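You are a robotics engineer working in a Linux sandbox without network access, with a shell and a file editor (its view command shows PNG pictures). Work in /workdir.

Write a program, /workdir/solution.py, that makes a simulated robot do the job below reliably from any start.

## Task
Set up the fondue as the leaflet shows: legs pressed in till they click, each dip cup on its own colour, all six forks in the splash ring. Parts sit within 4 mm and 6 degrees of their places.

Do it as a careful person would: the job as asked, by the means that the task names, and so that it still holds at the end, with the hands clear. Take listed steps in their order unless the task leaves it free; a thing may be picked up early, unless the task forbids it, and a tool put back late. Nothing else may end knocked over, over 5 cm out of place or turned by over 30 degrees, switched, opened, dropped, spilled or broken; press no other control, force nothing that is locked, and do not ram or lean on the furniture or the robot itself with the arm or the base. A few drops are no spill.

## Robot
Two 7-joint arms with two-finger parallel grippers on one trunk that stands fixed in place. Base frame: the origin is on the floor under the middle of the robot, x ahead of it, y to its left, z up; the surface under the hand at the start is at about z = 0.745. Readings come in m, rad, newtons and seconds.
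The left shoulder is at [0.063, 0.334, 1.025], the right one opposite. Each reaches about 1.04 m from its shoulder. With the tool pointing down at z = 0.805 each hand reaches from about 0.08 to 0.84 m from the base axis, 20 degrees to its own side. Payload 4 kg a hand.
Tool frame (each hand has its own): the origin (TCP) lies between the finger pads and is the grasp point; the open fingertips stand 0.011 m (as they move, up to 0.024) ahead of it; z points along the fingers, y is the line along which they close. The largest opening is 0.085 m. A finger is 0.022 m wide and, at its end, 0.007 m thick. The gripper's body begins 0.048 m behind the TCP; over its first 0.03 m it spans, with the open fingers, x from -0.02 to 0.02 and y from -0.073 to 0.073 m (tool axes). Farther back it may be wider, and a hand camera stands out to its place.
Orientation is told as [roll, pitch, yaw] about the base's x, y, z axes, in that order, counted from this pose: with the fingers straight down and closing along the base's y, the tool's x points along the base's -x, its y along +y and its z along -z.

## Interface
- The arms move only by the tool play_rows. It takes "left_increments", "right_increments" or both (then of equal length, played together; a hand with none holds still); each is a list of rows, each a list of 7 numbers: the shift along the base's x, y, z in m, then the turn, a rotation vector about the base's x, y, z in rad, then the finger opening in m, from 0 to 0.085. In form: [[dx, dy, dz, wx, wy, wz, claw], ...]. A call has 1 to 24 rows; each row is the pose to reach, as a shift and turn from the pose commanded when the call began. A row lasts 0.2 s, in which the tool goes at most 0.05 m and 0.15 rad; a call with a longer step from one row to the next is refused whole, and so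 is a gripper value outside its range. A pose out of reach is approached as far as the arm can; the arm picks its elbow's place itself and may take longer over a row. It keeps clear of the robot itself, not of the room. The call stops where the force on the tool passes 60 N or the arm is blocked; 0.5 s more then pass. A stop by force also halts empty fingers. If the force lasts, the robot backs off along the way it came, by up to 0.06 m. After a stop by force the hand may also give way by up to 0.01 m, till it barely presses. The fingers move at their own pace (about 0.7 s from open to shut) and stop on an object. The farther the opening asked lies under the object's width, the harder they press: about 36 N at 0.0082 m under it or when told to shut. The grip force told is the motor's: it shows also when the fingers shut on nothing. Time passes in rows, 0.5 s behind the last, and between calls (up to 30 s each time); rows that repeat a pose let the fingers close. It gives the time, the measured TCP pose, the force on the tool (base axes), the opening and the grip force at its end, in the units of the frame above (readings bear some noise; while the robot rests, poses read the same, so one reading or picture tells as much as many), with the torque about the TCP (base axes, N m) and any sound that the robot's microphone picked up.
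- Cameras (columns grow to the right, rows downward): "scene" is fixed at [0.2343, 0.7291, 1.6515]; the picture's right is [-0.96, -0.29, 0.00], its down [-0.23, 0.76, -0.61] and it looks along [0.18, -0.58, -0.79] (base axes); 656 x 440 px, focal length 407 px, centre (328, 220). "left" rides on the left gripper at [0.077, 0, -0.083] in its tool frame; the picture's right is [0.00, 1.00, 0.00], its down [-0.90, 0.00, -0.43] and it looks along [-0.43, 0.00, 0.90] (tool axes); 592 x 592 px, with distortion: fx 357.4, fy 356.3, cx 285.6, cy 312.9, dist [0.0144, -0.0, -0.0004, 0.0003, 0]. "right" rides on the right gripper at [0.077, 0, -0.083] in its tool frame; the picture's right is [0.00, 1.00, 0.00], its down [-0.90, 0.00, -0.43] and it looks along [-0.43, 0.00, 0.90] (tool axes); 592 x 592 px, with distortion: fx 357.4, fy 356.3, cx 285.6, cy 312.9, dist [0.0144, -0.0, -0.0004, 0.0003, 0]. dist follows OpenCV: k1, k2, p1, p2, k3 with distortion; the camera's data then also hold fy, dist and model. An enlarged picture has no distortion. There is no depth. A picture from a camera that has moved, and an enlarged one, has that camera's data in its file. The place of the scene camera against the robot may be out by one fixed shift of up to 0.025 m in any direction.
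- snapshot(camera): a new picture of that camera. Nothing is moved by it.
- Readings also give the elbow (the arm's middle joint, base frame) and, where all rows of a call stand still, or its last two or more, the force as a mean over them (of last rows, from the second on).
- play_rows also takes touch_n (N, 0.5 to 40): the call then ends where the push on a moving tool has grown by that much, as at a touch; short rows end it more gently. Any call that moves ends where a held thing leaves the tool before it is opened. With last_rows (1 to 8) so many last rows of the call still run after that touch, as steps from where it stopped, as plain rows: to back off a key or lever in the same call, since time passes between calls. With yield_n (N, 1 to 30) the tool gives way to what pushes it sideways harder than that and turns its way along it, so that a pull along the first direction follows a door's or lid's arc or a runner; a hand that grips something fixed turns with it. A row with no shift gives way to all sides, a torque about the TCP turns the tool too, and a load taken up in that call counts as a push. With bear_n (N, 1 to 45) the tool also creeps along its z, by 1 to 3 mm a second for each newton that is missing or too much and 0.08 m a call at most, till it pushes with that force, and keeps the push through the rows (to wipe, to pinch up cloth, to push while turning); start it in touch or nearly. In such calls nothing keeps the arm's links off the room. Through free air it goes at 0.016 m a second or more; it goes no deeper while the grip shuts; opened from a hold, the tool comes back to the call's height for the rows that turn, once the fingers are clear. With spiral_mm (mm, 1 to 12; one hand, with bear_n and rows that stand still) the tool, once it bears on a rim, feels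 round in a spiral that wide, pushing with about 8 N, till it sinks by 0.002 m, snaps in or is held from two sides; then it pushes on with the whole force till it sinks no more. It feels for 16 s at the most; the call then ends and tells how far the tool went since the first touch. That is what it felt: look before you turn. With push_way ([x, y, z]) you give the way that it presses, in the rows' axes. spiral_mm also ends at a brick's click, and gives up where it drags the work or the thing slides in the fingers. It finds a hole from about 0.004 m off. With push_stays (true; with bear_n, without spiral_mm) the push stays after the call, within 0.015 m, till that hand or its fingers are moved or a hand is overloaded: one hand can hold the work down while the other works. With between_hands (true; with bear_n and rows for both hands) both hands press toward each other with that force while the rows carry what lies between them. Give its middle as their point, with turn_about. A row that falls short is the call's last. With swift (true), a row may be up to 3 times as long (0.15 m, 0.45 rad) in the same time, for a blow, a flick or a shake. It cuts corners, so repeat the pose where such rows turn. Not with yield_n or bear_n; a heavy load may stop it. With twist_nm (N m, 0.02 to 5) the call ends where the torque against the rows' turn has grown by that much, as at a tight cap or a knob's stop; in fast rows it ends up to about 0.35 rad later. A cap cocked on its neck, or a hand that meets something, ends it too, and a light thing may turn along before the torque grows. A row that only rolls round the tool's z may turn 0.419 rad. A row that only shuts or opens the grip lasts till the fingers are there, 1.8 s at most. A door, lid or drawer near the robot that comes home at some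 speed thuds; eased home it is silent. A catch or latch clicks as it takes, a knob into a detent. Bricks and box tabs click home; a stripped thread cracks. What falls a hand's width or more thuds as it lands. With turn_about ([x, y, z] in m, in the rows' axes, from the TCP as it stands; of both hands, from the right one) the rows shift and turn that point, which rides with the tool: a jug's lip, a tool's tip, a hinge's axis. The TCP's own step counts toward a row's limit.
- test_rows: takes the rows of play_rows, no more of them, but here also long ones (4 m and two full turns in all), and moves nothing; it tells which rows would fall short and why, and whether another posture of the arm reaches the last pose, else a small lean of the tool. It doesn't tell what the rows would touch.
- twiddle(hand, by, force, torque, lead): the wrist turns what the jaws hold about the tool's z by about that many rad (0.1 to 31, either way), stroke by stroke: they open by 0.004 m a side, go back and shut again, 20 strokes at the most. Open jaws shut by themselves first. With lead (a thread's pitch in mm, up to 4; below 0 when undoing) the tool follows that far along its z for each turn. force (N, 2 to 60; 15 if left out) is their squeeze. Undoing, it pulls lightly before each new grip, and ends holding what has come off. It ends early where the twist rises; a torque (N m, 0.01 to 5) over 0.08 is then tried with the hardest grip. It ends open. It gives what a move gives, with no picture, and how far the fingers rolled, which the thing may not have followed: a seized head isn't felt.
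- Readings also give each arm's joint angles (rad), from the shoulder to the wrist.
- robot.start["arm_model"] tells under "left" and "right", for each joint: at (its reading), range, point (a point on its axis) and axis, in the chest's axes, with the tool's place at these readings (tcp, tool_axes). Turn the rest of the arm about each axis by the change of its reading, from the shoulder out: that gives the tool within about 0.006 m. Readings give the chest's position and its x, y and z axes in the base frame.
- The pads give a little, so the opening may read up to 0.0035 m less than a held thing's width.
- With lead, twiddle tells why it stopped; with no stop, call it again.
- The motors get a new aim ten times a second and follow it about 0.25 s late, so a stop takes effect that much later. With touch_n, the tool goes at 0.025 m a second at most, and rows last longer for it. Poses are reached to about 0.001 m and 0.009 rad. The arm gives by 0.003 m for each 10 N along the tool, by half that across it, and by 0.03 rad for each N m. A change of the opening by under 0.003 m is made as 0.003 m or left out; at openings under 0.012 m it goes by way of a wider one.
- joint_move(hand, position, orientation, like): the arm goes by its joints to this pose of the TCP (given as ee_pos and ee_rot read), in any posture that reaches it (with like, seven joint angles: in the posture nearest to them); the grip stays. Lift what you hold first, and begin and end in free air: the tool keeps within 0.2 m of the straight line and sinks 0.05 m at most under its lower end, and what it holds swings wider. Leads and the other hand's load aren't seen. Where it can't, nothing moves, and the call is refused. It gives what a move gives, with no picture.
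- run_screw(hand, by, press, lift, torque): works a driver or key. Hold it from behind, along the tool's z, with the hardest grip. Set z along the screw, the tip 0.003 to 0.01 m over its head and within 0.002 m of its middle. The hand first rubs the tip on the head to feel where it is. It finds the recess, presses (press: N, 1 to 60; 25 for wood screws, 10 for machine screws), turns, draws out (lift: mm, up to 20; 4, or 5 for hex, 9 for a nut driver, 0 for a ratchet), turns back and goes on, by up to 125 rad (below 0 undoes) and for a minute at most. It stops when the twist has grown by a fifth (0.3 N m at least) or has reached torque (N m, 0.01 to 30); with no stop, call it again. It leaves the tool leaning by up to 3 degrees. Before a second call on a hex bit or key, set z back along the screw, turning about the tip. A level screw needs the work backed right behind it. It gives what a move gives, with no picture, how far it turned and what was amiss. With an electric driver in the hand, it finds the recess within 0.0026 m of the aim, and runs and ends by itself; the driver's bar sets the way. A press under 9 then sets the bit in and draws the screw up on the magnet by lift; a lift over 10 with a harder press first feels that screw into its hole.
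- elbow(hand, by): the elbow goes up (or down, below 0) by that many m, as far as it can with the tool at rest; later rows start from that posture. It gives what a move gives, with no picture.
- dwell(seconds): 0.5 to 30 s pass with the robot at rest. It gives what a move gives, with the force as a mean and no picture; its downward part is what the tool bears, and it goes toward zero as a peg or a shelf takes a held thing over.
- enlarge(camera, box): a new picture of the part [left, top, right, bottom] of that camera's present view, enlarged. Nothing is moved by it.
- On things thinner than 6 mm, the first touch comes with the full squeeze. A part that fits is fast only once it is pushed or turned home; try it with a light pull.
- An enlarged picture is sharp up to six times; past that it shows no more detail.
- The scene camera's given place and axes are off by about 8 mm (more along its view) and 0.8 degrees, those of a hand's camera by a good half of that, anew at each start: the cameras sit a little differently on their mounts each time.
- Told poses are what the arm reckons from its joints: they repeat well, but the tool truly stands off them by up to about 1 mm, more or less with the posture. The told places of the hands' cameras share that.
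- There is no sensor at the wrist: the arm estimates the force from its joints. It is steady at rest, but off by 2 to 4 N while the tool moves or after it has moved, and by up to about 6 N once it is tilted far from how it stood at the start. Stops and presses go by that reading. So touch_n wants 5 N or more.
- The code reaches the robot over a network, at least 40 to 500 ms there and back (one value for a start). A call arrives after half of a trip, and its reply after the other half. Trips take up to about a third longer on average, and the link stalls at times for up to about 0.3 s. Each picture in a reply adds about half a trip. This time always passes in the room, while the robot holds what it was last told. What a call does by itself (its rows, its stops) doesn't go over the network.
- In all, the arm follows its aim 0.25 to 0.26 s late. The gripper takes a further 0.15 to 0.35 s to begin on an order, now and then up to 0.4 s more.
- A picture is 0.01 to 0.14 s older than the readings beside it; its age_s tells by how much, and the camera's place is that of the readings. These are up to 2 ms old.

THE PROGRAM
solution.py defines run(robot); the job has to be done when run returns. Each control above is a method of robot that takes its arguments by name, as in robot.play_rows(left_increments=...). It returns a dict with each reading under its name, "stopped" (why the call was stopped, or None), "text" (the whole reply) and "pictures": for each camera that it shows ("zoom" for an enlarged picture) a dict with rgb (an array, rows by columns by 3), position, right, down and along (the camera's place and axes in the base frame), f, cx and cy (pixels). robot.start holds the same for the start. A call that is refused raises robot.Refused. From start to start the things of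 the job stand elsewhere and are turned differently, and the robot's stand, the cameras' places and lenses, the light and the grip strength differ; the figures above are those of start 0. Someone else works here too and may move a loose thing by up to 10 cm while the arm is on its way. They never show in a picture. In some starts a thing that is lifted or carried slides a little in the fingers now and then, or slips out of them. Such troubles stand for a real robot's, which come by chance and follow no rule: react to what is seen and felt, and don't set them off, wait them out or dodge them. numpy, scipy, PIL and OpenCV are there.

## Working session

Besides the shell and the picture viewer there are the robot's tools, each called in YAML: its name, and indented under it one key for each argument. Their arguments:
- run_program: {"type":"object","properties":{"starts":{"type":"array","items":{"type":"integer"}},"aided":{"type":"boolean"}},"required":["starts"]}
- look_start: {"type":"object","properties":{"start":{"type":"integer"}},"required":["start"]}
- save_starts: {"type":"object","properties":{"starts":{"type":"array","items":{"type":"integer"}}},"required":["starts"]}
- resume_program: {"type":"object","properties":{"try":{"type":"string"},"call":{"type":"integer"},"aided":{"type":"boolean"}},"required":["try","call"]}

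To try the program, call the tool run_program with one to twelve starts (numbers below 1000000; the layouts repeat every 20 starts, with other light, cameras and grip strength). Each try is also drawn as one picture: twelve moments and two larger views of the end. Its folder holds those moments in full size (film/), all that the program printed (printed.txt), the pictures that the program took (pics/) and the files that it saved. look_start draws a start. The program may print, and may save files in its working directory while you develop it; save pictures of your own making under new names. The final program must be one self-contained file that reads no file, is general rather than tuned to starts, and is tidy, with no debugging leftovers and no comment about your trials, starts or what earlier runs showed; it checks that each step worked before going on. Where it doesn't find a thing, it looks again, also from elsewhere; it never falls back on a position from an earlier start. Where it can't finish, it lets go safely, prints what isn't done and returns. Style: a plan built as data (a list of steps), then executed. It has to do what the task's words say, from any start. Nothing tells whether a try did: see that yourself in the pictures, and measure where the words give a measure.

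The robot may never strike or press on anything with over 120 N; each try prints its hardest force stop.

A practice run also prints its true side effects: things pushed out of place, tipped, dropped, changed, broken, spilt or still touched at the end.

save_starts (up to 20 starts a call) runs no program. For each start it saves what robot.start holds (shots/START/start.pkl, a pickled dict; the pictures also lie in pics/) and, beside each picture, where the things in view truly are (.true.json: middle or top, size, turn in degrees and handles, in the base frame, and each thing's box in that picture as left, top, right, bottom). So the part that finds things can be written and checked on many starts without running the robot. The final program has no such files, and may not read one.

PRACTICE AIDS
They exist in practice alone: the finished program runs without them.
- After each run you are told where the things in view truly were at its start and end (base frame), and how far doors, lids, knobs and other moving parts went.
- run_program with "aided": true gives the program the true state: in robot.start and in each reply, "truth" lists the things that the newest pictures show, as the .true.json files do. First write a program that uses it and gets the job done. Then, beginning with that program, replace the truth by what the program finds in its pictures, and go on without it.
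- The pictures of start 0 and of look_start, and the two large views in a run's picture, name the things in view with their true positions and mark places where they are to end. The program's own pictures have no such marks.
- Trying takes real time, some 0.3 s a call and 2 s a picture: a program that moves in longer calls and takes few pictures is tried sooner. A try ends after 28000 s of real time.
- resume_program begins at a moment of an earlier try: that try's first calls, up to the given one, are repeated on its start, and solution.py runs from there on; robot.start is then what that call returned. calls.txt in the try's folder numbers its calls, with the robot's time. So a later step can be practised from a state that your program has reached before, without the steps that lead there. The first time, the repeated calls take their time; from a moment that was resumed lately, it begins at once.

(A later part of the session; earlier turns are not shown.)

```bash
cd /workdir && cat dev/p7_job.py
```

```text
# ---------------------------------------------------------------- doing the job

FIRST_LOOKS = [(0.42, 0.12, 1.08), (0.55, 0.05, 1.10), (0.36, -0.02, 1.10), (0.45, 0.25, 1.10)]
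SURVEY = [(-0.04, 0.08, 1.08), (0.17, 0.08, 1.06), (0.2, 0.30, 1.07), (0.0, 0.33, 1.10)]
BEYOND_DOUBT, PLAIN, STRAY_SURE = 0.7, 0.55, 0.42
TOUCH = 7
TRIES = 9


class Job:
    def __init__(self, robot):
        self.readings = dict(robot.start)
        self.arms = [Arm(robot, self.readings, "left", 1), Arm(robot, self.readings, "right", -1)]
        self.room = None
        self.busy = None  # the arm that is away from its rest
        self.move = None  # the move that it makes
        self.load = None  # the part that it holds, with its pose in the tool frame
        self.tried = []   # the arms and tool poses with which this step has been tried
        self.tours = 0

    # ------------------------------------------------------------ getting about

    def rest_pose(self, arm):
        return arm.facing(0.33, self.room.middle + 0.44 * arm.side if self.room else 0.33 * arm.side, 1.14)

    def rest(self):
        if self.busy:
            self.travel(self.busy, self.rest_pose(self.busy))
            self.busy = None

    def travel(self, arm, goal, opening=None):
        """Bring the hand to the goal over the top of what stands between; the fingers are set up there."""
        if self.busy is not arm:
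            self.rest()
            self.busy = arm
        points = hand_points(round(max(arm.width, opening or 0), 3))
        up, over = self.room.route(arm, goal, np.vstack([points, *(self.load.blocks() if self.load else [])]))
        for go, pose in ((arm.move, up), (arm.swing, over), (arm.move, goal)):
            if np.abs(pose - arm.aim).max() > 1e-4:
                there = go(pose) or (not arm.stopped and arm.move(pose))
                self.check_hold(arm)
                if not there:
                    raise Failed("the arm was stopped on its way")
            if opening and pose is up and abs(arm.width - min(opening, WIDEST)) > 3 * MM:
                arm.grip(opening)

    def check_hold(self, arm):
        if self.load and arm.width < 0.5 * self.move.grasp.width:
            self.load = None
            raise Failed("the part has slipped out of the fingers")

    # ------------------------------------------------------------ looking

    def tour(self, arm, places):
        """Views from places given against the board's middle, on the arm's own side."""
        x, y = self.room.board.pose[:2, 3]
        views = []
        for ahead, aside, height, *twist in places:
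            self.travel(arm, arm.facing(x + ahead, y + aside * arm.side, height, *twist), WIDEST)
            views.append(arm.look())
        return views

    def look_over(self):
        """Views of the whole table, each time from somewhat different places."""
        self.tours += 1
        ahead, aside = around(5, 0.05)[2 * self.tours % 5]
        places = [(x + ahead, y + aside, z, 0.4 + 0.4 * (self.tours % 3)) for x, y, z in SURVEY]
        arms = sorted(self.arms, key=lambda arm: arm is not self.busy)
        views = self.tour(arms[0], places) + self.tour(arms[1], places)
        if not self.follow_board(views):
            self.search_board(views)
        return views

    def look_round(self, place):
        """Close views of a place from all the sides that the hand can get to."""
        room, views = self.room, []
        arm = max(self.arms, key=lambda arm: arm.side * (place[1] - room.middle) + 0.2 * (arm is self.busy))
        for twist in (0.4, 1.9, 3.4, 4.9):
            for height in np.arange(0.13, 0.3, 0.02):
                pose = arm.facing(*place + height * UP, twist, back=0.04)
                if pose is not None and room.clearance(carry(pose, hand_points(WIDEST)), room.obstacles()) > 0.03:
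                    self.travel(arm, pose, WIDEST)
                    views.append(arm.look())
                    break
        return views

    def sights_of(self, thing, views):
        """The views without what stands in front of this thing."""
        sights = []
        for view in views:
            eye = view.camera[:3, 3]
            points = carry(thing.pose, thing.kind.shape.outline(carry(inverse(thing.pose), eye), 0.4)[0][0])
            if view.shows(view.project(points)).any() or view is views[0]:
                blocks = [block for other in self.room.things if other is not thing
                          for block in other.blocks_before(points, eye)]
                blocks += [carry(view.tool, block) for block in self.load.blocks()] if self.load else []
                sights.append(view.without(blocks))
        return sights

    def measure(self, views, thing, twist=np.pi):
        """Bring a standing thing's pose up to date. Tells whether it is there, or None if the views cannot tell."""
        kind, views = thing.kind, self.sights_of(thing, views)
        if agreement(views, kind.shape, thing.pose)[1] < 0.3:
            return None
        pose, _ = locate(views, kind, thing.pose, 4 * MM, twist)
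        pose, support = fit(views, kind.shape, pose, (2 * MM, 2 * MM, MM, 0.02, 0.02, 0.03 if kind.folds else 1e-5),
                            frame(carry(pose, (0, 0, kind.top / 2))))
        thing.sureness = sureness_of(views, kind, pose, support)
        if thing.sureness > SURE:
            thing.pose = pose
        return bool(thing.sureness > SURE)

    # ------------------------------------------------------------ the board

    def begin(self):
        """Bring the arms into a known posture, calibrate the cameras on the board and find the parts."""
        for arm in self.arms[::-1]:
            arm.move(raised(arm.aim, max(0.0, 1.1 - arm.aim[2, 3])))
            arm.swing(self.rest_pose(arm))
        self.busy = arm = self.arms[0]
        for place in FIRST_LOOKS:
            arm.swing(arm.facing(*place))
            board = find_board(arm.look())
            if board is not None:
                break
        else:
            raise Failed("the board was not found")
        self.room = room = Room(board)
        views = self.calibrated_views(self.arms[0]) + self.calibrated_views(self.arms[1])
        room.seat_colours = {spot: colour_of(tint(views, room.board.pose @ upright(*MM * np.array(spot), 0), 6, 8))
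                             for spot in CUP_SEATS}
        if len(set(room.seat_colours.values())) < len(CUP_SEATS):
            raise Failed("the colours on the board could not be told apart")
        room.leaflet = find_leaflet(views, room.board.pose)
        room.loose = [thing for thing in self.find_standing(views) if thing.sureness > PLAIN]
        if room.missing():
            self.find_standing(self.look_over())

    def calibrated_views(self, arm):
        """Calibrate the arm's camera. The second arm is also made to agree with the first on the board's place."""
        views, board = self.tour(arm, [(0, 0, 1.0, 2.1), (0, 0, 1.0, 0.4)] + SURVEY), self.room.board
        arm.mount, pose = calibrate(views, board.pose)
        if arm is self.arms[0]:
            board.pose = pose
        else:
            arm.error = difference(board.pose, pose)[0]
            arm.aim = frame(arm.error) @ arm.aim
        return [View(view.picture, frame(arm.error) @ view.tool, arm.mount, arm.width) for view in views]

    def follow_board(self, views):
        """Bring the board's pose up to date; False if the views show that it has gone."""
        board = self.room.board
        views = self.sights_of(board, views)
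        if agreement(views, BOARD.shape, board.pose)[1] < 0.1:
            return True
        found, _ = best_near(views, BOARD.shape, board.pose, (3 * MM, 3 * MM, 0, 0, 0, 0.02),
                             (0.75 * MM, 0.75 * MM, 1, 1, 1, 0.005))
        pose, support = better_fit(views, BOARD.shape, board.pose, found, (MM, MM, 1e-5, 1e-5, 1e-5, 0.005))
        if support > SURE:
            self.room.move_board(pose)
        return support > SURE

    def search_board(self, views):
        before = self.room.board.pose
        pose, _ = best_near(views, BOARD.shape, before, (0.12, 0.12, 0, 0, 0, 0.5), (6 * MM, 6 * MM, 1, 1, 1, 0.04))
        self.room.move_board(fit(views, BOARD.shape, pose, ON_TABLE, reaches=(5 * MM, *WIDE_REACHES))[0])
        if not self.follow_board(views):
            self.room.move_board(before)
            raise Failed("the board was not found again")

    # ------------------------------------------------------------ keeping track of the parts

    def find_standing(self, views):
        """Add the missing parts that stand on the table or in their holders. Gives those."""
        room = self.room
        built = [block for thing in room.placed.values() for block in thing.blocks()]
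        found = recognise([view.without(built) for view in views], room.missing(), room.table, room.loose)
        room.loose += found
        room.note_holders()
        return found

    def examine(self, sort, place):
        """Look closely at a place; if a part of this sort is there, however it lies, add it."""
        views = [view.without(self.room.known_blocks()) for view in self.look_round(place)]
        thing = however_it_lies(views, sort, place) if views else None
        if thing and thing.sureness > STRAY_SURE:
            if not thing.fallen:
                thing.pose, _ = locate(views, thing.kind, thing.pose, 3 * MM, np.pi)
            self.room.loose.append(thing)

    def suspects(self, sort, views, known):
        """Places where a missing part may lie, the likeliest first."""
        yield from (thing.middle for thing in known if thing.sort == sort)
        views = [view.without(self.room.known_blocks()) for view in views]
        guesses = [however_it_lies(views, sort, place) for place in coloured_places(views, sort, self.room.table, 8)]
        yield from (thing.middle for thing in sorted(guesses, key=lambda thing: -thing.sureness)[:4])

    def survey(self, step):
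        """Take stock after a mishap, and search for this step's part if it is missing."""
        room, views = self.room, self.look_over()
        room.loose = [thing for thing in room.loose if thing.fallen or self.measure(views, thing) is not False]
        for seat in room.free_seats(step):
            seated = Thing(step.kind, seat, step.colour)
            if room.missing()[step.sort] and self.measure(views, seated) and self.inspect(step, seated):
                room.loose += [seated] if seated.sureness > PLAIN else []
        doubtful = [thing for thing in room.loose if thing.fallen and thing.sort == step.sort]
        doubtful += [thing for thing in self.find_standing(views)
                     if thing.kind.all_round and thing.sureness < BEYOND_DOUBT and not room.in_holder(thing)]
        room.loose = [thing for thing in room.loose if thing not in doubtful]
        if step.kind.all_round and room.missing()[step.sort]:
            for place in self.suspects(step.sort, views, doubtful):
                self.examine(step.sort, place)
                if not room.missing()[step.sort]:
                    break

    def glance(self, step, thing):
        """Whether one view plainly shows the thing sitting right. How the pot is turned takes more than one."""
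        if thing.kind is POT:
            return False
        views, before = [self.busy.look()], thing.pose
        if self.measure(views, thing, 0.15) and thing.sureness > PLAIN and self.room.sits_right(step, thing):
            return turned_so(self.sights_of(thing, views), thing.kind, thing.pose)
        thing.pose = before
        return False

    def inspect(self, step, thing):
        """Whether close views from all sides show the thing, and show it sitting right."""
        views = self.look_round(thing.middle) or self.look_over()
        self.follow_board(views)
        return self.measure(views, thing) and self.room.sits_right(step, thing)

    # ------------------------------------------------------------ handling a part

    def take(self, move):
        arm, thing, grasp, kind = move.arm, move.thing, move.grasp, move.thing.kind
        self.tried.append((arm, thing.pose @ grasp.pose))
        self.travel(arm, raised(thing.pose @ grasp.pose, look_height(kind)), grasp.opening)
        if not thing.fallen:
            pose, sureness = locate(self.sights_of(thing, [arm.look()]), kind, thing.pose, 4 * MM, 0.06)
            if sureness < SURE:
                self.room.loose.remove(thing)
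                raise Failed("the part is not where it was")
            moved, thing.pose = gap(pose, thing.pose), pose
            if moved > 2 * MM:
                arm.move(raised(pose @ grasp.pose, look_height(kind) - 0.02))
        tool = thing.pose @ grasp.pose
        if not arm.move(tool, 0.005, touch_n=TOUCH):
            if arm.pose[2, 3] - tool[2, 3] > 2.5 * MM:
                raise Failed("the fingers met something on the way down")
            arm.move(raised(arm.aim, MM))
        arm.grip(0.0)
        if not 0.96 * grasp.width - 3 * MM < arm.width < max(grasp.width, kind.width * MM) + 3 * MM:
            arm.release(grasp.opening)
            raise Failed("the fingers did not close on the part")
        self.move, self.load = move, Thing(kind, inverse(arm.pose) @ thing.pose, thing.colour)
        self.room.loose.remove(thing)
        arm.move(raised(arm.aim, lift_height(thing)), 0.02)
        self.check_hold(arm)

    def measure_load(self, arm, view):
        """See how the part really sits in the fingers."""
        kind, fallen = self.load.kind, self.move.thing.fallen
        shape = kind.all_round if fallen and not kind.holder else kind.in_hand or kind.shape
        pose = view.tool @ self.load.pose
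        pivot = view.tool @ frame((0, 0, fingertip(arm.width) - np.ptp(kind.grip) / 2 * MM))
        views = [view]
        if kind.holder:
            view = copy(view)
            view.clear, view.slopes = np.ones_like(view.clear), {}
            views = [view, arm.look_closely(view, carry(pose, [(0, 0, 0), (0, 0, 0.4 * kind.top)]))]
        spans = (5 * MM + 7 * MM * np.sin(tilt_of(self.load.pose)), 0, 12 * MM, kind.sway, 0.14, 0)
        steps = (MM, 1, MM, *[1.5 * MM / max(kind.top, kind.radius)] * 3)
        may_spin = kind.folds and not fallen
        slid, _ = best_near(views[:1], shape.round if may_spin else shape, pose, spans, steps, pivot)
        if may_spin:
            slid = turn_to(views, kind, slid, 0.25, MM)
        spread = (2 * MM, MM, 2 * MM, 0.015, 0.03, 0.015 if kind.folds or fallen else 1e-5)
        pose, support = better_fit(views, shape, pose, slid, spread, pivot, WIDE_REACHES[2:] + (0.4 * MM,))
        if support > SURE:
            self.load.pose = inverse(view.tool) @ pose

    def measure_host(self, step, view):
        """See where the seat really is."""
        if not self.follow_board([view]):
            raise Failed("the board is not where it was")
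        host = self.room.placed[step.host]
        if host is not self.room.board:
            pose, support = fit(self.sights_of(host, [view]), host.kind.shape, host.pose,
                                (MM, MM, 1e-5, 1e-5, 1e-5, 0.01 if host.kind.folds else 1e-5))
            if support > SURE:
                host.pose = pose

    def lower(self, arm, goal):
        """Lower the held part to the goal, till it touches."""
        kind, tool = self.load.kind, goal @ inverse(self.load.pose)
        if arm.move(raised(tool, (kind.entry + 8) * MM), 0.01):
            arm.move(raised(tool, -6 * MM), 0.005 if kind is FORK else 0.003, touch_n=TOUCH)
        self.check_hold(arm)

    def put(self, arm, step, goal):
        """Bring the held part into the seat at the goal."""
        kind, room = step.kind, self.room
        turned = inverse(room.seat_near(step, goal)) @ goal

        def seat():
            return room.seat_near(step, goal) @ turned

        def height_left():
            return carry(arm.pose @ self.load.pose - seat(), (0, 0, kind.top / 2))[2]

        self.travel(arm, raised(seat(), hover_height(kind)) @ inverse(self.load.pose))
        for attempt in range(4):
            view = arm.look()
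            self.measure_load(arm, view)
            self.measure_host(step, view)
            self.lower(arm, seat())
            if height_left() > 4 * MM and attempt > 1 and kind is not FORK:
                arm.feel_in()
            if height_left() < 4 * MM:
                return
            arm.move(raised(arm.aim, hover_height(kind) - height_left()), 0.02)
            self.check_hold(arm)
        raise Failed("the part does not go into its seat")

    def press_home(self, arm):
        """Press the held leg in till it clicks; if it slides in upright fingers, press on its shoulder."""
        leg = arm.pose @ self.load.pose
        if not arm.heard_click:
            arm.move(raised(arm.aim, -0.018), 0.0015, touch_n=20)
        clicked = arm.heard_click
        for force in (24, 36):
            if not clicked and not self.move.thing.fallen:
                arm.release(self.move.grasp.opening)
                over_shoulder = tool_on(carry(leg, (LEG_SHOULDER + 5) * MM * UP), arm.aim[:3, :3], 0, 0)
                arm.move(over_shoulder, 0.01)
                arm.grip(0.0)
                arm.move(raised(arm.aim, -0.036), 0.0015, touch_n=force)
                clicked = arm.heard_click
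        self.load.pose = inverse(arm.pose) @ leg
        return clicked

    def let_go(self, arm):
        thing, self.load = replace(self.load, pose=arm.pose @ self.load.pose), None
        arm.release(self.move.grasp.opening)
        self.room.loose.append(thing)
        arm.move(raised(arm.aim, look_height(thing.kind)), 0.02)
        return thing

    def set_down(self, arm, goal):
        self.travel(arm, raised(goal, hover_height(self.load.kind)) @ inverse(self.load.pose))
        self.measure_load(arm, arm.look())
        self.lower(arm, goal)
        return self.let_go(arm)

    def put_back(self, arm):
        """Return the held part to where it came from, or else set it down under the hand."""
        try:
            self.set_down(arm, self.move.thing.pose)
        except Failed:
            if self.load:
                arm.move(raised(arm.aim, TABLE - arm.aim[2, 3]), 0.005, touch_n=TOUCH)
                self.let_go(arm)

    # ------------------------------------------------------------ one step

    def choose(self, step, things):
        """The next move for a step. A part that has fallen or is half in its seat comes first."""
        room, options = self.room, []
        for thing in things:
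            plan = self.arms, thing, room.seats_for(step, thing), room.obstacles(but=thing), self.tried
            move = room.move_to_seat(*plan)
            if move.cost == np.inf and (thing.fallen or len(things) == 1):
                move = room.move_to_open(*plan)
            urgent = thing.fallen or gap(room.seat_near(step, thing.pose), thing.pose) < AT_SEAT
            options += [(not urgent, move.cost, move)] if move.cost < np.inf else []
        if not options:
            raise Failed("no grasp reaches the part" if things else "the part was not found")
        return min(options, key=lambda option: option[:2])[2]

    def advance(self, step):
        """Make one move: bring the step's part into its seat, or at least into a handier pose."""
        room = self.room
        things = [thing for thing in room.loose if thing.sort == step.sort]
        for thing in things:
            if not step.clicks and room.sits_right(step, thing):
                return room.settle(step, thing)
        move = self.choose(step, things)
        self.take(move)
        arm = move.arm
        if not move.to_seat:
            thing = self.set_down(arm, move.goal)
            room.loose.remove(thing)
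            return self.examine(thing.sort, thing.middle)
        self.put(arm, step, move.goal)
        clicked = step.clicks and self.press_home(arm)
        thing = self.let_go(arm)
        if step.clicks and not clicked:
            raise Failed("the leg did not click")
        thing.pose = upright(*thing.pose[:2, 3], move.goal[2, 3], yaw_of(thing.pose))
        if not (self.glance(step, thing) or clicked or self.inspect(step, thing)):
            raise Failed("the part does not sit right")
        room.settle(step, thing)

    def accomplish(self, step):
        """Keep at a step till it is done, and take stock after each mishap."""
        self.tried, mishap = [], False
        for _ in range(TRIES):
            try:
                if mishap:
                    self.survey(step)
                mishap = False
                self.advance(step)
            except Failed as trouble:
                print(f"{step.name}: {trouble}")
                mishap = True
                if self.load:
                    self.put_back(self.busy)
            if step.name in self.room.placed:
                return
        raise Failed(f"gave up on the {step.name}")

    # ------------------------------------------------------------ the whole job

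    def undone(self, plan):
        return [step for step in plan if not self.room or step.name not in self.room.placed]

    def review(self, plan):
        """Strike off the cups and forks that have left their seats."""
        room, views = self.room, self.look_over()
        for step in plan:
            thing = room.placed[step.name]
            if step.kind in (CUP, FORK):
                in_order = self.measure(views, thing) is not False and room.sits_right(step, thing)
                if not (in_order or self.inspect(step, thing)):
                    print(f"{step.name}: it has left its seat")
                    del room.placed[step.name]
                    room.loose += [] if room.sits_right(step, thing) else [thing]

    def execute(self, plan):
        """Do the steps in their order, then look the result over and repeat what has come undone."""
        self.begin()
        for _ in range(3):
            if self.undone(plan):
                for step in self.undone(plan):
                    self.accomplish(step)
                self.review(plan)

    def withdraw(self):
        """Set down what is still held and take the hands clear."""
        if self.load:
            self.put_back(self.busy)
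        if self.room:
            try:
                self.rest()
            except Failed:
                self.busy.move(raised(self.busy.aim, 0.15))


def run(robot):
    job = Job(robot)
    try:
        job.execute(PLAN)
    except (Failed, robot.Refused) as trouble:
        print("Stopped:", trouble)
    job.withdraw()
    undone = [step.name for step in job.undone(PLAN)]
    print("Not done: " + ", ".join(undone) if undone else "The fondue is set up.")
```

```bash
cd /workdir && cat dev/p3_see.py dev/p5_find.py
```

```text
# ---------------------------------------------------------------- seeing

FULL = 10000
FAINT_MARKS = 0.1


class View:
    """A picture from a hand's camera, with the pose of that hand."""

    def __init__(self, picture, tool, mount, opening):
        self.picture, self.tool, self.camera = picture, tool, tool @ mount
        self.focal = np.array([picture["f"], picture.get("fy", picture["f"])])
        self.centre = np.array([picture["cx"], picture["cy"]])
        image = picture["rgb"].astype(np.float32)
        self.size = image.shape[1::-1]
        if "dist" in picture:
            lens = np.array([[self.focal[0], 0, self.centre[0]], [0, self.focal[1], self.centre[1]], [0, 0, 1]])
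            maps = cv2.initUndistortRectifyMap(lens, np.asarray(picture["dist"]), None, lens, self.size, cv2.CV_32FC1)
            image = cv2.remap(image, *maps, cv2.INTER_CUBIC, borderMode=cv2.BORDER_REPLICATE)
        self.image = cv2.GaussianBlur(image, (0, 0), 0.7)
        self.faint = 2.0 + 0.035 * float(np.percentile(self.image, 70))
        self.clear = np.ones(image.shape[:2], np.uint8)
        self.hide([carry(tool, block) for block in finger_blocks(opening)])

    def project(self, points, pose=np.eye(4)):
        seen = carry(inverse(self.camera) @ pose, points)
        return self.centre + self.focal * seen[..., :2] / np.maximum(seen[..., 2:], 0.01)

    def pixel_size(self, point):
        return max(carry(inverse(self.camera), point)[2], 0.05) / self.focal[0]

    def hull(self, block):
        return cv2.convexHull(np.clip(self.project(block), -9999, 9999).astype(np.int32))

    def hide(self, blocks):
        """Leave out what lies behind these convex blocks."""
        self.slopes = {}
        for hull in map(self.hull, blocks):
            cv2.fillConvexPoly(self.clear, hull, 0)
            cv2.polylines(self.clear, [hull], True, 0, 7)

    def without(self, blocks):
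        view = copy(self)
        view.clear = self.clear.copy()
        view.hide(blocks)
        return view

    @staticmethod
    def sample(image, pixels):
        return cv2.remap(image, pixels.astype(np.float32), None, cv2.INTER_LINEAR)

    def shows(self, pixels):
        return self.sample(self.clear, pixels.reshape(1, -1, 2)).reshape(pixels.shape[:-1]) > 0

    def colours(self, points):
        """The colours at those of the points that are in sight."""
        pixels = self.project(points).reshape(-1, 2)
        return self.sample(self.image, pixels[None])[0][self.shows(pixels)]

    def slope(self, blur):
        """The edges' direction as a doubled angle, near FULL in length where they are plain, and the mask."""
        if blur not in self.slopes:
            smooth = cv2.GaussianBlur(self.image, (0, 0), blur)
            scale = 2.5 * np.hypot(blur, 1) / 8
            dx, dy = (cv2.Sobel(smooth, cv2.CV_32F, *order, scale=scale) for order in ((1, 0), (0, 1)))
            xx, yy, xy = (dx * dx).mean(2), (dy * dy).mean(2), (dx * dy).mean(2)
            weight = self.clear / (xx + yy + (2 * self.faint) ** 2)
            self.slopes[blur] = (FULL * np.dstack([(yy - xx) * weight, -2 * xy * weight, self.clear])).astype(np.int16)
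        return self.slopes[blur]

    def match(self, shape, poses, slack, density=0.5):
        """How well the shape's edges lie on edges of the picture, and how much of it shows, at each pose."""
        poses = (inverse(self.camera) @ poses).astype(np.float32)
        depth = np.clip(np.median(poses[:, 2, 3]), 0.08, 0.6)
        slope = self.slope(2 ** (np.clip(round(1.5 * np.log2(slack * self.focal[0] / depth)), -1, 6) / 1.5))
        score, share = np.zeros((2, len(poses)))
        for first in range(0, len(poses), 2000):
            chunk = slice(first, first + 2000)
            axes, origins = poses[chunk, :3, :3].transpose(0, 2, 1), poses[chunk, None, :3, 3]
            points, ways = shape.outline(-(origins @ poses[chunk, :3, :3])[:, 0], density)
            points, ways = points.astype(np.float32) @ axes + origins, ways.astype(np.float32) @ axes
            rays = points[..., :2] / np.maximum(points[..., 2:], 0.01)
            du, dv = np.moveaxis(ways[..., :2] - rays * ways[..., 2:], -1, 0)
            found = self.sample(slope, self.centre + self.focal * rays)
            agree = (found[..., 0] * (du * du - dv * dv) + found[..., 1] * 2 * du * dv) / (du * du + dv * dv + 1e-9)
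            score[chunk], share[chunk] = agree.mean(1), (found[..., 2] * (du != 0)).mean(1)
        return score / FULL, share / FULL

    def edges(self, shape, pose, reach):
        """Look for an edge across each point of the shape's outline, within reach (m) of it.

        Gives the points in sight, the edges' pixels and normals, and which of them are plain.
        """
        points, ways = (part[0] for part in shape.outline(carry(inverse(pose), self.camera[:3, 3])))
        pixels = self.project(points, pose)
        along = unit(self.project(points + 1e-4 * ways, pose) - pixels)
        across = along[:, ::-1] * (1, -1)
        span = np.ceil(2 * max(1.0, reach / self.pixel_size(carry(pose, points.mean(0))))) / 2
        steps = np.arange(-span - 1, span + 1.1, 0.5)
        line = pixels[:, None] + across[:, None] * steps[:, None]
        profile = np.mean([self.sample(self.image, line + side * along[:, None]) for side in (-1.2, 0, 1.2)], 0)
        change = np.sqrt(np.mean((profile[:, 2:] - profile[:, :-2]) ** 2, 2))
        before, middle, after = change[:, :-2], change[:, 1:-1], change[:, 2:]
        peaks = middle * (middle >= before) * (middle >= after) / (1 + (steps[2:-2] / span) ** 2)
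        rows, best = np.arange(len(points)), peaks.argmax(1)
        before, middle, after = before[rows, best], middle[rows, best], after[rows, best]
        offset = steps[best + 2] + 0.25 * (before - after) / np.minimum(before - 2 * middle + after, -1e-6)
        plain = (peaks[rows, best] > 0) & (middle > 0.3 * self.faint)
        shown = self.shows(line[:, [0, -1]]).all(1) & ways.any(1)
        return points[shown], (pixels + across * offset[:, None])[shown], across[shown], plain[shown]


def matches(views, shape, poses, slack, density=0.5):
    """The mean agreement over all that the views show of the shape, at each pose."""
    score, share = np.sum([view.match(shape, poses, slack, density) for view in views], 0)
    return score / np.maximum(share, 0.6)


def adjust(views, shape, pose_at, spread, reaches):
    """Find the numbers x that lay the shape, at pose_at(x), on the edges in the views.

    spread tells how far from zero each number is expected to lie. Gives x and the share of
    the outline in sight that lies on an edge.
    """
    x, spread = np.zeros(len(spread)), np.asarray(spread, float)
    for reach in reaches:
        pose = pose_at(x)
        sights = [(view, *view.edges(shape, pose, reach)) for view in views]
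        if sum(plain.sum() for *_, plain in sights) < 12:
            return x, 0.0
        fine = np.concatenate([np.full(plain.sum(), max(0.35, 0.25 * reach / view.pixel_size(pose[:3, 3])))
                               for view, *_, plain in sights])

        def misses(x):
            pose = pose_at(x)
            return np.concatenate([((view.project(points, pose) - found) * across).sum(1)[plain]
                                   for view, points, found, across, plain in sights]) / fine

        start, miss = x, misses(x)
        slopes = np.array([(misses(x + 1e-5 * step) - miss) * 1e5 for step in np.eye(len(x))]).T * spread
        for _ in range(6):
            weighted = slopes.T * 0.25 / (1 + (miss + slopes @ ((x - start) / spread)) ** 2)
            x = start - spread * np.linalg.solve(weighted @ slopes + np.eye(len(x)), weighted @ miss + start / spread)
    return x, float((np.abs(misses(x)) < 2).sum() / max(sum(len(plain) for *_, plain in sights), 30))


def fit(views, shape, pose, spread, pivot=None, reaches=(1.2 * MM, 0.7 * MM, 0.4 * MM, 0.4 * MM)):
    """Refine a pose by shifts and turns in the pivot frame. Gives it with its support."""
    pivot = frame(pose[:3, 3]) if pivot is None else pivot
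    change, support = adjust(views, shape, lambda x: nudge(pose, x, pivot), spread, reaches)
    return nudge(pose, change, pivot), support


def better_fit(views, shape, expected, found, *limits):
    """The fit that starts from the expected pose, unless the one from the found pose is plainly better."""
    first, second = (fit(views, shape, start, *limits) for start in (expected, found))
    return second if second[1] > first[1] + 0.05 else first


def variants(pose, pivot, spans, steps):
    """The pose nudged by every point of a grid: plus and minus spans, in steps."""
    ticks = [step * np.arange(-round(span / step), round(span / step) + 1) for span, step in zip(spans, steps)]
    changes = np.stack(np.meshgrid(*ticks, indexing="ij"), -1).reshape(-1, 6)
    moves = np.tile(np.eye(4), (len(changes), 1, 1))
    moves[:, :3, :3], moves[:, :3, 3] = turn(changes[:, 3:]), changes[:, :3]
    return pivot @ moves @ (inverse(pivot) @ pose)


def best_near(views, shape, pose, spans, steps, pivot=None):
    poses = variants(pose, frame(pose[:3, 3]) if pivot is None else pivot, spans, steps)
    scores = matches(views, shape, poses, 0.6 * steps[0])
    return poses[scores.argmax()], scores.max()


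def slide_to(views, shape, pose, span, step):
    return best_near(views, shape, pose, (span, span, 0, 0, 0, 0), (step, step, 1, 1, 1, 1))


def turn_to(views, kind, pose, span, slack):
    """The pose turned so that its marks fit best; unchanged if no turn is plainly better."""
    marks = kind.shape.marks
    turned, score = best_near(views, marks, pose, (0, 0, 0, 0, 0, span), (slack, 1, 1, 1, 1, slack / kind.radius))
    return turned if score > max(FAINT_MARKS, matches(views, marks, pose[None], 0.6 * slack)[0] + 0.03) else pose


def likely_places(views, shape, box, level, count):
    """The upright poses in the box (x0, x1, y0, y1) where a round shape matches best."""
    step = 3 * MM
    x, y = np.meshgrid(np.arange(box[0], box[1], step), np.arange(box[2], box[3], step), indexing="ij")
    poses = np.tile(upright(0, 0, level), (x.size, 1, 1))
    poses[:, 0, 3], poses[:, 1, 3] = x.ravel(), y.ravel()
    score, share = np.zeros((2, x.size))
    middle = shape.outline(UP)[0].mean((0, 1))
    for view in views:
        places = poses[:, :3, 3] + middle
        pixels = view.project(places)
        steep = unit(view.camera[:3, 3] - places)[:, 2] > 0.55
        near = steep & (np.abs(pixels - np.divide(view.size, 2)) < np.multiply(view.size, 0.52)).all(1)
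        if near.any():
            more, shown = view.match(shape, poses[near], 0.5 * step, 0.3)
            score[near] += more
            share[near] += shown
    score = (score / (share + 0.3)).reshape(x.shape)
    peaks = np.flatnonzero((score == maximum_filter(score, 9)) & (score > 0.1))
    return poses[peaks[np.argsort(-score.ravel()[peaks])[:count]]]


# ---------------------------------------------------------------- finding things

SURE = 0.35
AHEAD = (0.15, 0.85, -0.45, 0.55)
ON_TABLE = (3 * MM, 3 * MM, 1e-5, 1e-5, 1e-5, 0.03)
ANY_WAY = (4 * MM, 4 * MM, 6 * MM, 0.012, 0.012, 0.02)
TINTS = {"white": (-0.15, 0.27), "blue": (-0.45, 0.65), "yellow": (0.05, -0.55), "green": (-0.52, -0.14)}
WIDE_REACHES = (3 * MM, 2 * MM, 1.5 * MM, 1 * MM, 0.7 * MM, 0.5 * MM)

# An obstacle from above: a rectangle that is widened all round by the radius, and the height of its top.
Footprint = namedtuple("Footprint", "x y yaw half_length half_width radius top")


@dataclass(eq=False)
class Thing:
    kind: Kind
    pose: np.ndarray
    colour: str = ""
    sureness: float = 1.0

    @property
    def sort(self):
        return self.kind, self.colour

    @property
    def middle(self):
        return (self.pose @ self.kind.middle)[:3, 3]

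    @property
    def fallen(self):
        return tilt_of(self.pose) > 10 * DEG

    def blocks(self):
        return [carry(self.pose, block) for block in self.kind.blocks()]

    def blocks_before(self, points, eye):
        """Those of its blocks that stand between the eye and some of the points."""
        x, y, z = carry(inverse(self.pose), np.linspace(points, eye, 100)).transpose(2, 0, 1) / MM
        return [block for block, (cx, cy, radius, bottom, top) in zip(self.blocks(), self.kind.bulk)
                if ((np.hypot(x - cx, y - cy) < radius - 1.5) & (bottom + 1.5 < z) & (z < top - 1.5)).any()]

    def footprints(self):
        bearing, slant = np.arctan2(self.pose[1, 2], self.pose[0, 2]), np.sin(tilt_of(self.pose))
        for x, y, radius, bottom, top in MM * np.array(self.kind.bulk).reshape(-1, 5):
            ends = carry(self.pose, [(x, y, bottom), (x, y, top)])
            yield Footprint(*ends[:, :2].mean(0), bearing, slant * (top - bottom) / 2, 0, radius,
                            ends[:, 2].max() + slant * radius)


def apparent_board(view, guess):
    """Where the board seems to stand in a view whose camera may sit some millimetres off."""
    pose, _ = best_near([view], BOARD.shape, guess, (15 * MM, 15 * MM, 12 * MM, 0, 0, 0.03),
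                        (3 * MM, 3 * MM, 4 * MM, 1, 1, 0.015))
    return fit([view], BOARD.shape, pose, ANY_WAY, reaches=WIDE_REACHES)


def find_board(view):
    """The board's pose, from any two of its cup hollows; None if the view does not show it."""
    places = [pose[:2, 3] for pose in likely_places([view], HOLLOW, AHEAD, TABLE, 16)]
    guesses = []
    for (first, second), (seat, other) in product(permutations(places, 2), permutations(MM * np.array(CUP_SEATS), 2)):
        if abs(np.linalg.norm(second - first) / np.linalg.norm(other - seat) - 1) < 0.07:
            yaw = np.arctan2(*(second - first)[::-1]) - np.arctan2(*(other - seat)[::-1])
            guesses.append(upright(*(first + second) / 2, TABLE, yaw) @ upright(*-(seat + other) / 2, 0))
    if not guesses:
        return None
    best = guesses[matches([view], BOARD.shape, np.array(guesses), 3 * MM).argmax()]
    pose, support = apparent_board(view, best)
    ways_round = np.array([pose, pose @ upright(0, 0, 0, np.pi)])
    pose = ways_round[matches([view], BOARD.shape, ways_round, 0.7 * MM, 1.0).argmax()]
    return upright(*pose[:2, 3], TABLE, yaw_of(pose)) if support > 0.5 else None


def calibrate(views, board):
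    """The camera's true place on the hand and the board's pose, from views of the board."""
    outline = BOARD.shape.outline(UP, 0.3)[0][0]
    sights = []
    for view in views:
        pose, support = apparent_board(view, board)
        pixels = view.project(outline, pose)
        shown = view.shows(pixels)
        if support > 0.5 and shown.mean() > 0.3:
            sights.append((view, outline[shown], pixels[shown]))
    if len(sights) < 3:
        raise Failed("the board showed in too few views to calibrate the camera")
    spread = np.array([5 * MM, 5 * MM, 8 * MM, 0.01, 0.01, 0.01, 0.05, 0.05, 0.2])

    def solved(x):
        return CAMERA @ frame(x[:3], turn(x[3:6])), board @ upright(*x[6:8], 0, x[8])

    def misses(x):
        mount, pose = solved(x)
        return np.concatenate([x / spread] + [
            (view.project(points, view.camera @ inverse(view.tool @ mount) @ pose) - pixels).ravel() / 2
            for view, points, pixels in sights])

    return solved(least_squares(misses, np.zeros(9), x_scale=spread, loss="soft_l1").x)


def find_leaflet(views, board):
    beyond = upright(board[0, 3] + 0.33, board[1, 3] + 0.02, TABLE)
    pose, _ = best_near(views, LEAFLET, beyond, (0.12, 0.15, 0, 0, 0, 0.1), (6 * MM, 10 * MM, 1, 1, 1, 0.025))
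    return fit(views, LEAFLET, pose, ON_TABLE, reaches=(5 * MM, *WIDE_REACHES[:3]))[0]


def wood_round(place):
    return np.array([(*(place[:2] + spot), TABLE) for far in (0.05, 0.08, 0.11) for spot in around(24, far)])


def tint(views, pose, radius, height):
    """The colour on a circle (mm) against the wood round about: redness, blueness and lightness."""
    circle = carry(pose, MM * np.array([(x, y, height) for x, y in around(24, radius)]))
    samples = [(view.colours(circle), view.colours(wood_round(pose[:3, 3]))) for view in views]
    ratios = [np.log((np.median(own, 0) + 4) / (np.median(beside, 0) + 4))
              for own, beside in samples if len(own) > 12 and len(beside) > 24]
    red, green, blue = np.median(ratios, 0) if ratios else (0, 0, 0)
    return np.array([red - green, blue - green, green])


def colour_of(shade):
    return min(TINTS, key=lambda name: np.linalg.norm(shade[:2] - TINTS[name]))


def agreement(views, shape, pose, slack=0.5 * MM):
    """How well the edges in sight agree with the shape, and how many times over it is in sight."""
    score, share = np.sum([view.match(shape, pose[None], slack, 1.0) for view in views], 0)[:, 0]
    return score / max(share, 0.05), share


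def sureness_of(views, kind, pose, support):
    """From 0 to 1: how plainly the views show the part at this pose."""
    quality, share = agreement(views, kind.shape, pose)
    return (support + quality * min(1, share / 0.6)) / 2


def turned_so(views, kind, pose):
    """Whether the views show the part turned about its axis as the pose says."""
    return not kind.folds or matches(views, kind.shape.marks, pose[None], MM, 1.0)[0] > FAINT_MARKS


def locate(views, kind, pose, span, twist=0.0):
    """Find a standing part within span (m) and twist (rad) of a pose. Gives its pose and how sure that is."""
    step = max(span / 6, 0.5 * MM)
    pose, _ = slide_to(views, kind.shape.round if twist > 0.2 else kind.shape, pose, span, step)
    if kind.folds and twist:
        pose = turn_to(views, kind, pose, min(twist, np.pi / kind.folds), MM)
    pose, support = fit(views, kind.shape, pose, ON_TABLE[:5] + (0.03 if kind.folds else 1e-5,))
    return pose, sureness_of(views, kind, pose, support)


def recognise(views, wanted, box, known):
    """The wanted parts (how many of each sort) that stand in the box, apart from the known things."""
    guesses = []
    for kind, count in Counter(kind for kind, _ in wanted.elements()).items():
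        for pose in likely_places(views, kind.shape.round, box, TABLE + kind.level * MM, count + 8):
            seeing = [view for view in views if view.match(kind.shape, pose[None], MM)[1][0] > 0.3]
            if seeing:
                pose, sureness = locate(seeing, kind, pose, 3 * MM, np.pi)
                sureness *= 1 if len(seeing) > 1 else 0.65
                shade = tint(seeing, pose, *kind.skin)
                if sureness > SURE and turned_so(seeing, kind, pose) and (shade[2] < -0.6 or not kind.dark):
                    guesses.append(Thing(kind, pose, colour_of(shade) if kind is CUP else "", sureness))
    found = []
    for thing in sorted(guesses, key=lambda thing: -thing.sureness):
        apart = all(gap(thing.pose, other.pose) > thing.kind.core + other.kind.core - 4 * MM for other in found + known)
        if apart and sum(other.sort == thing.sort for other in found) < wanted[thing.sort]:
            found.append(thing)
    return found
```

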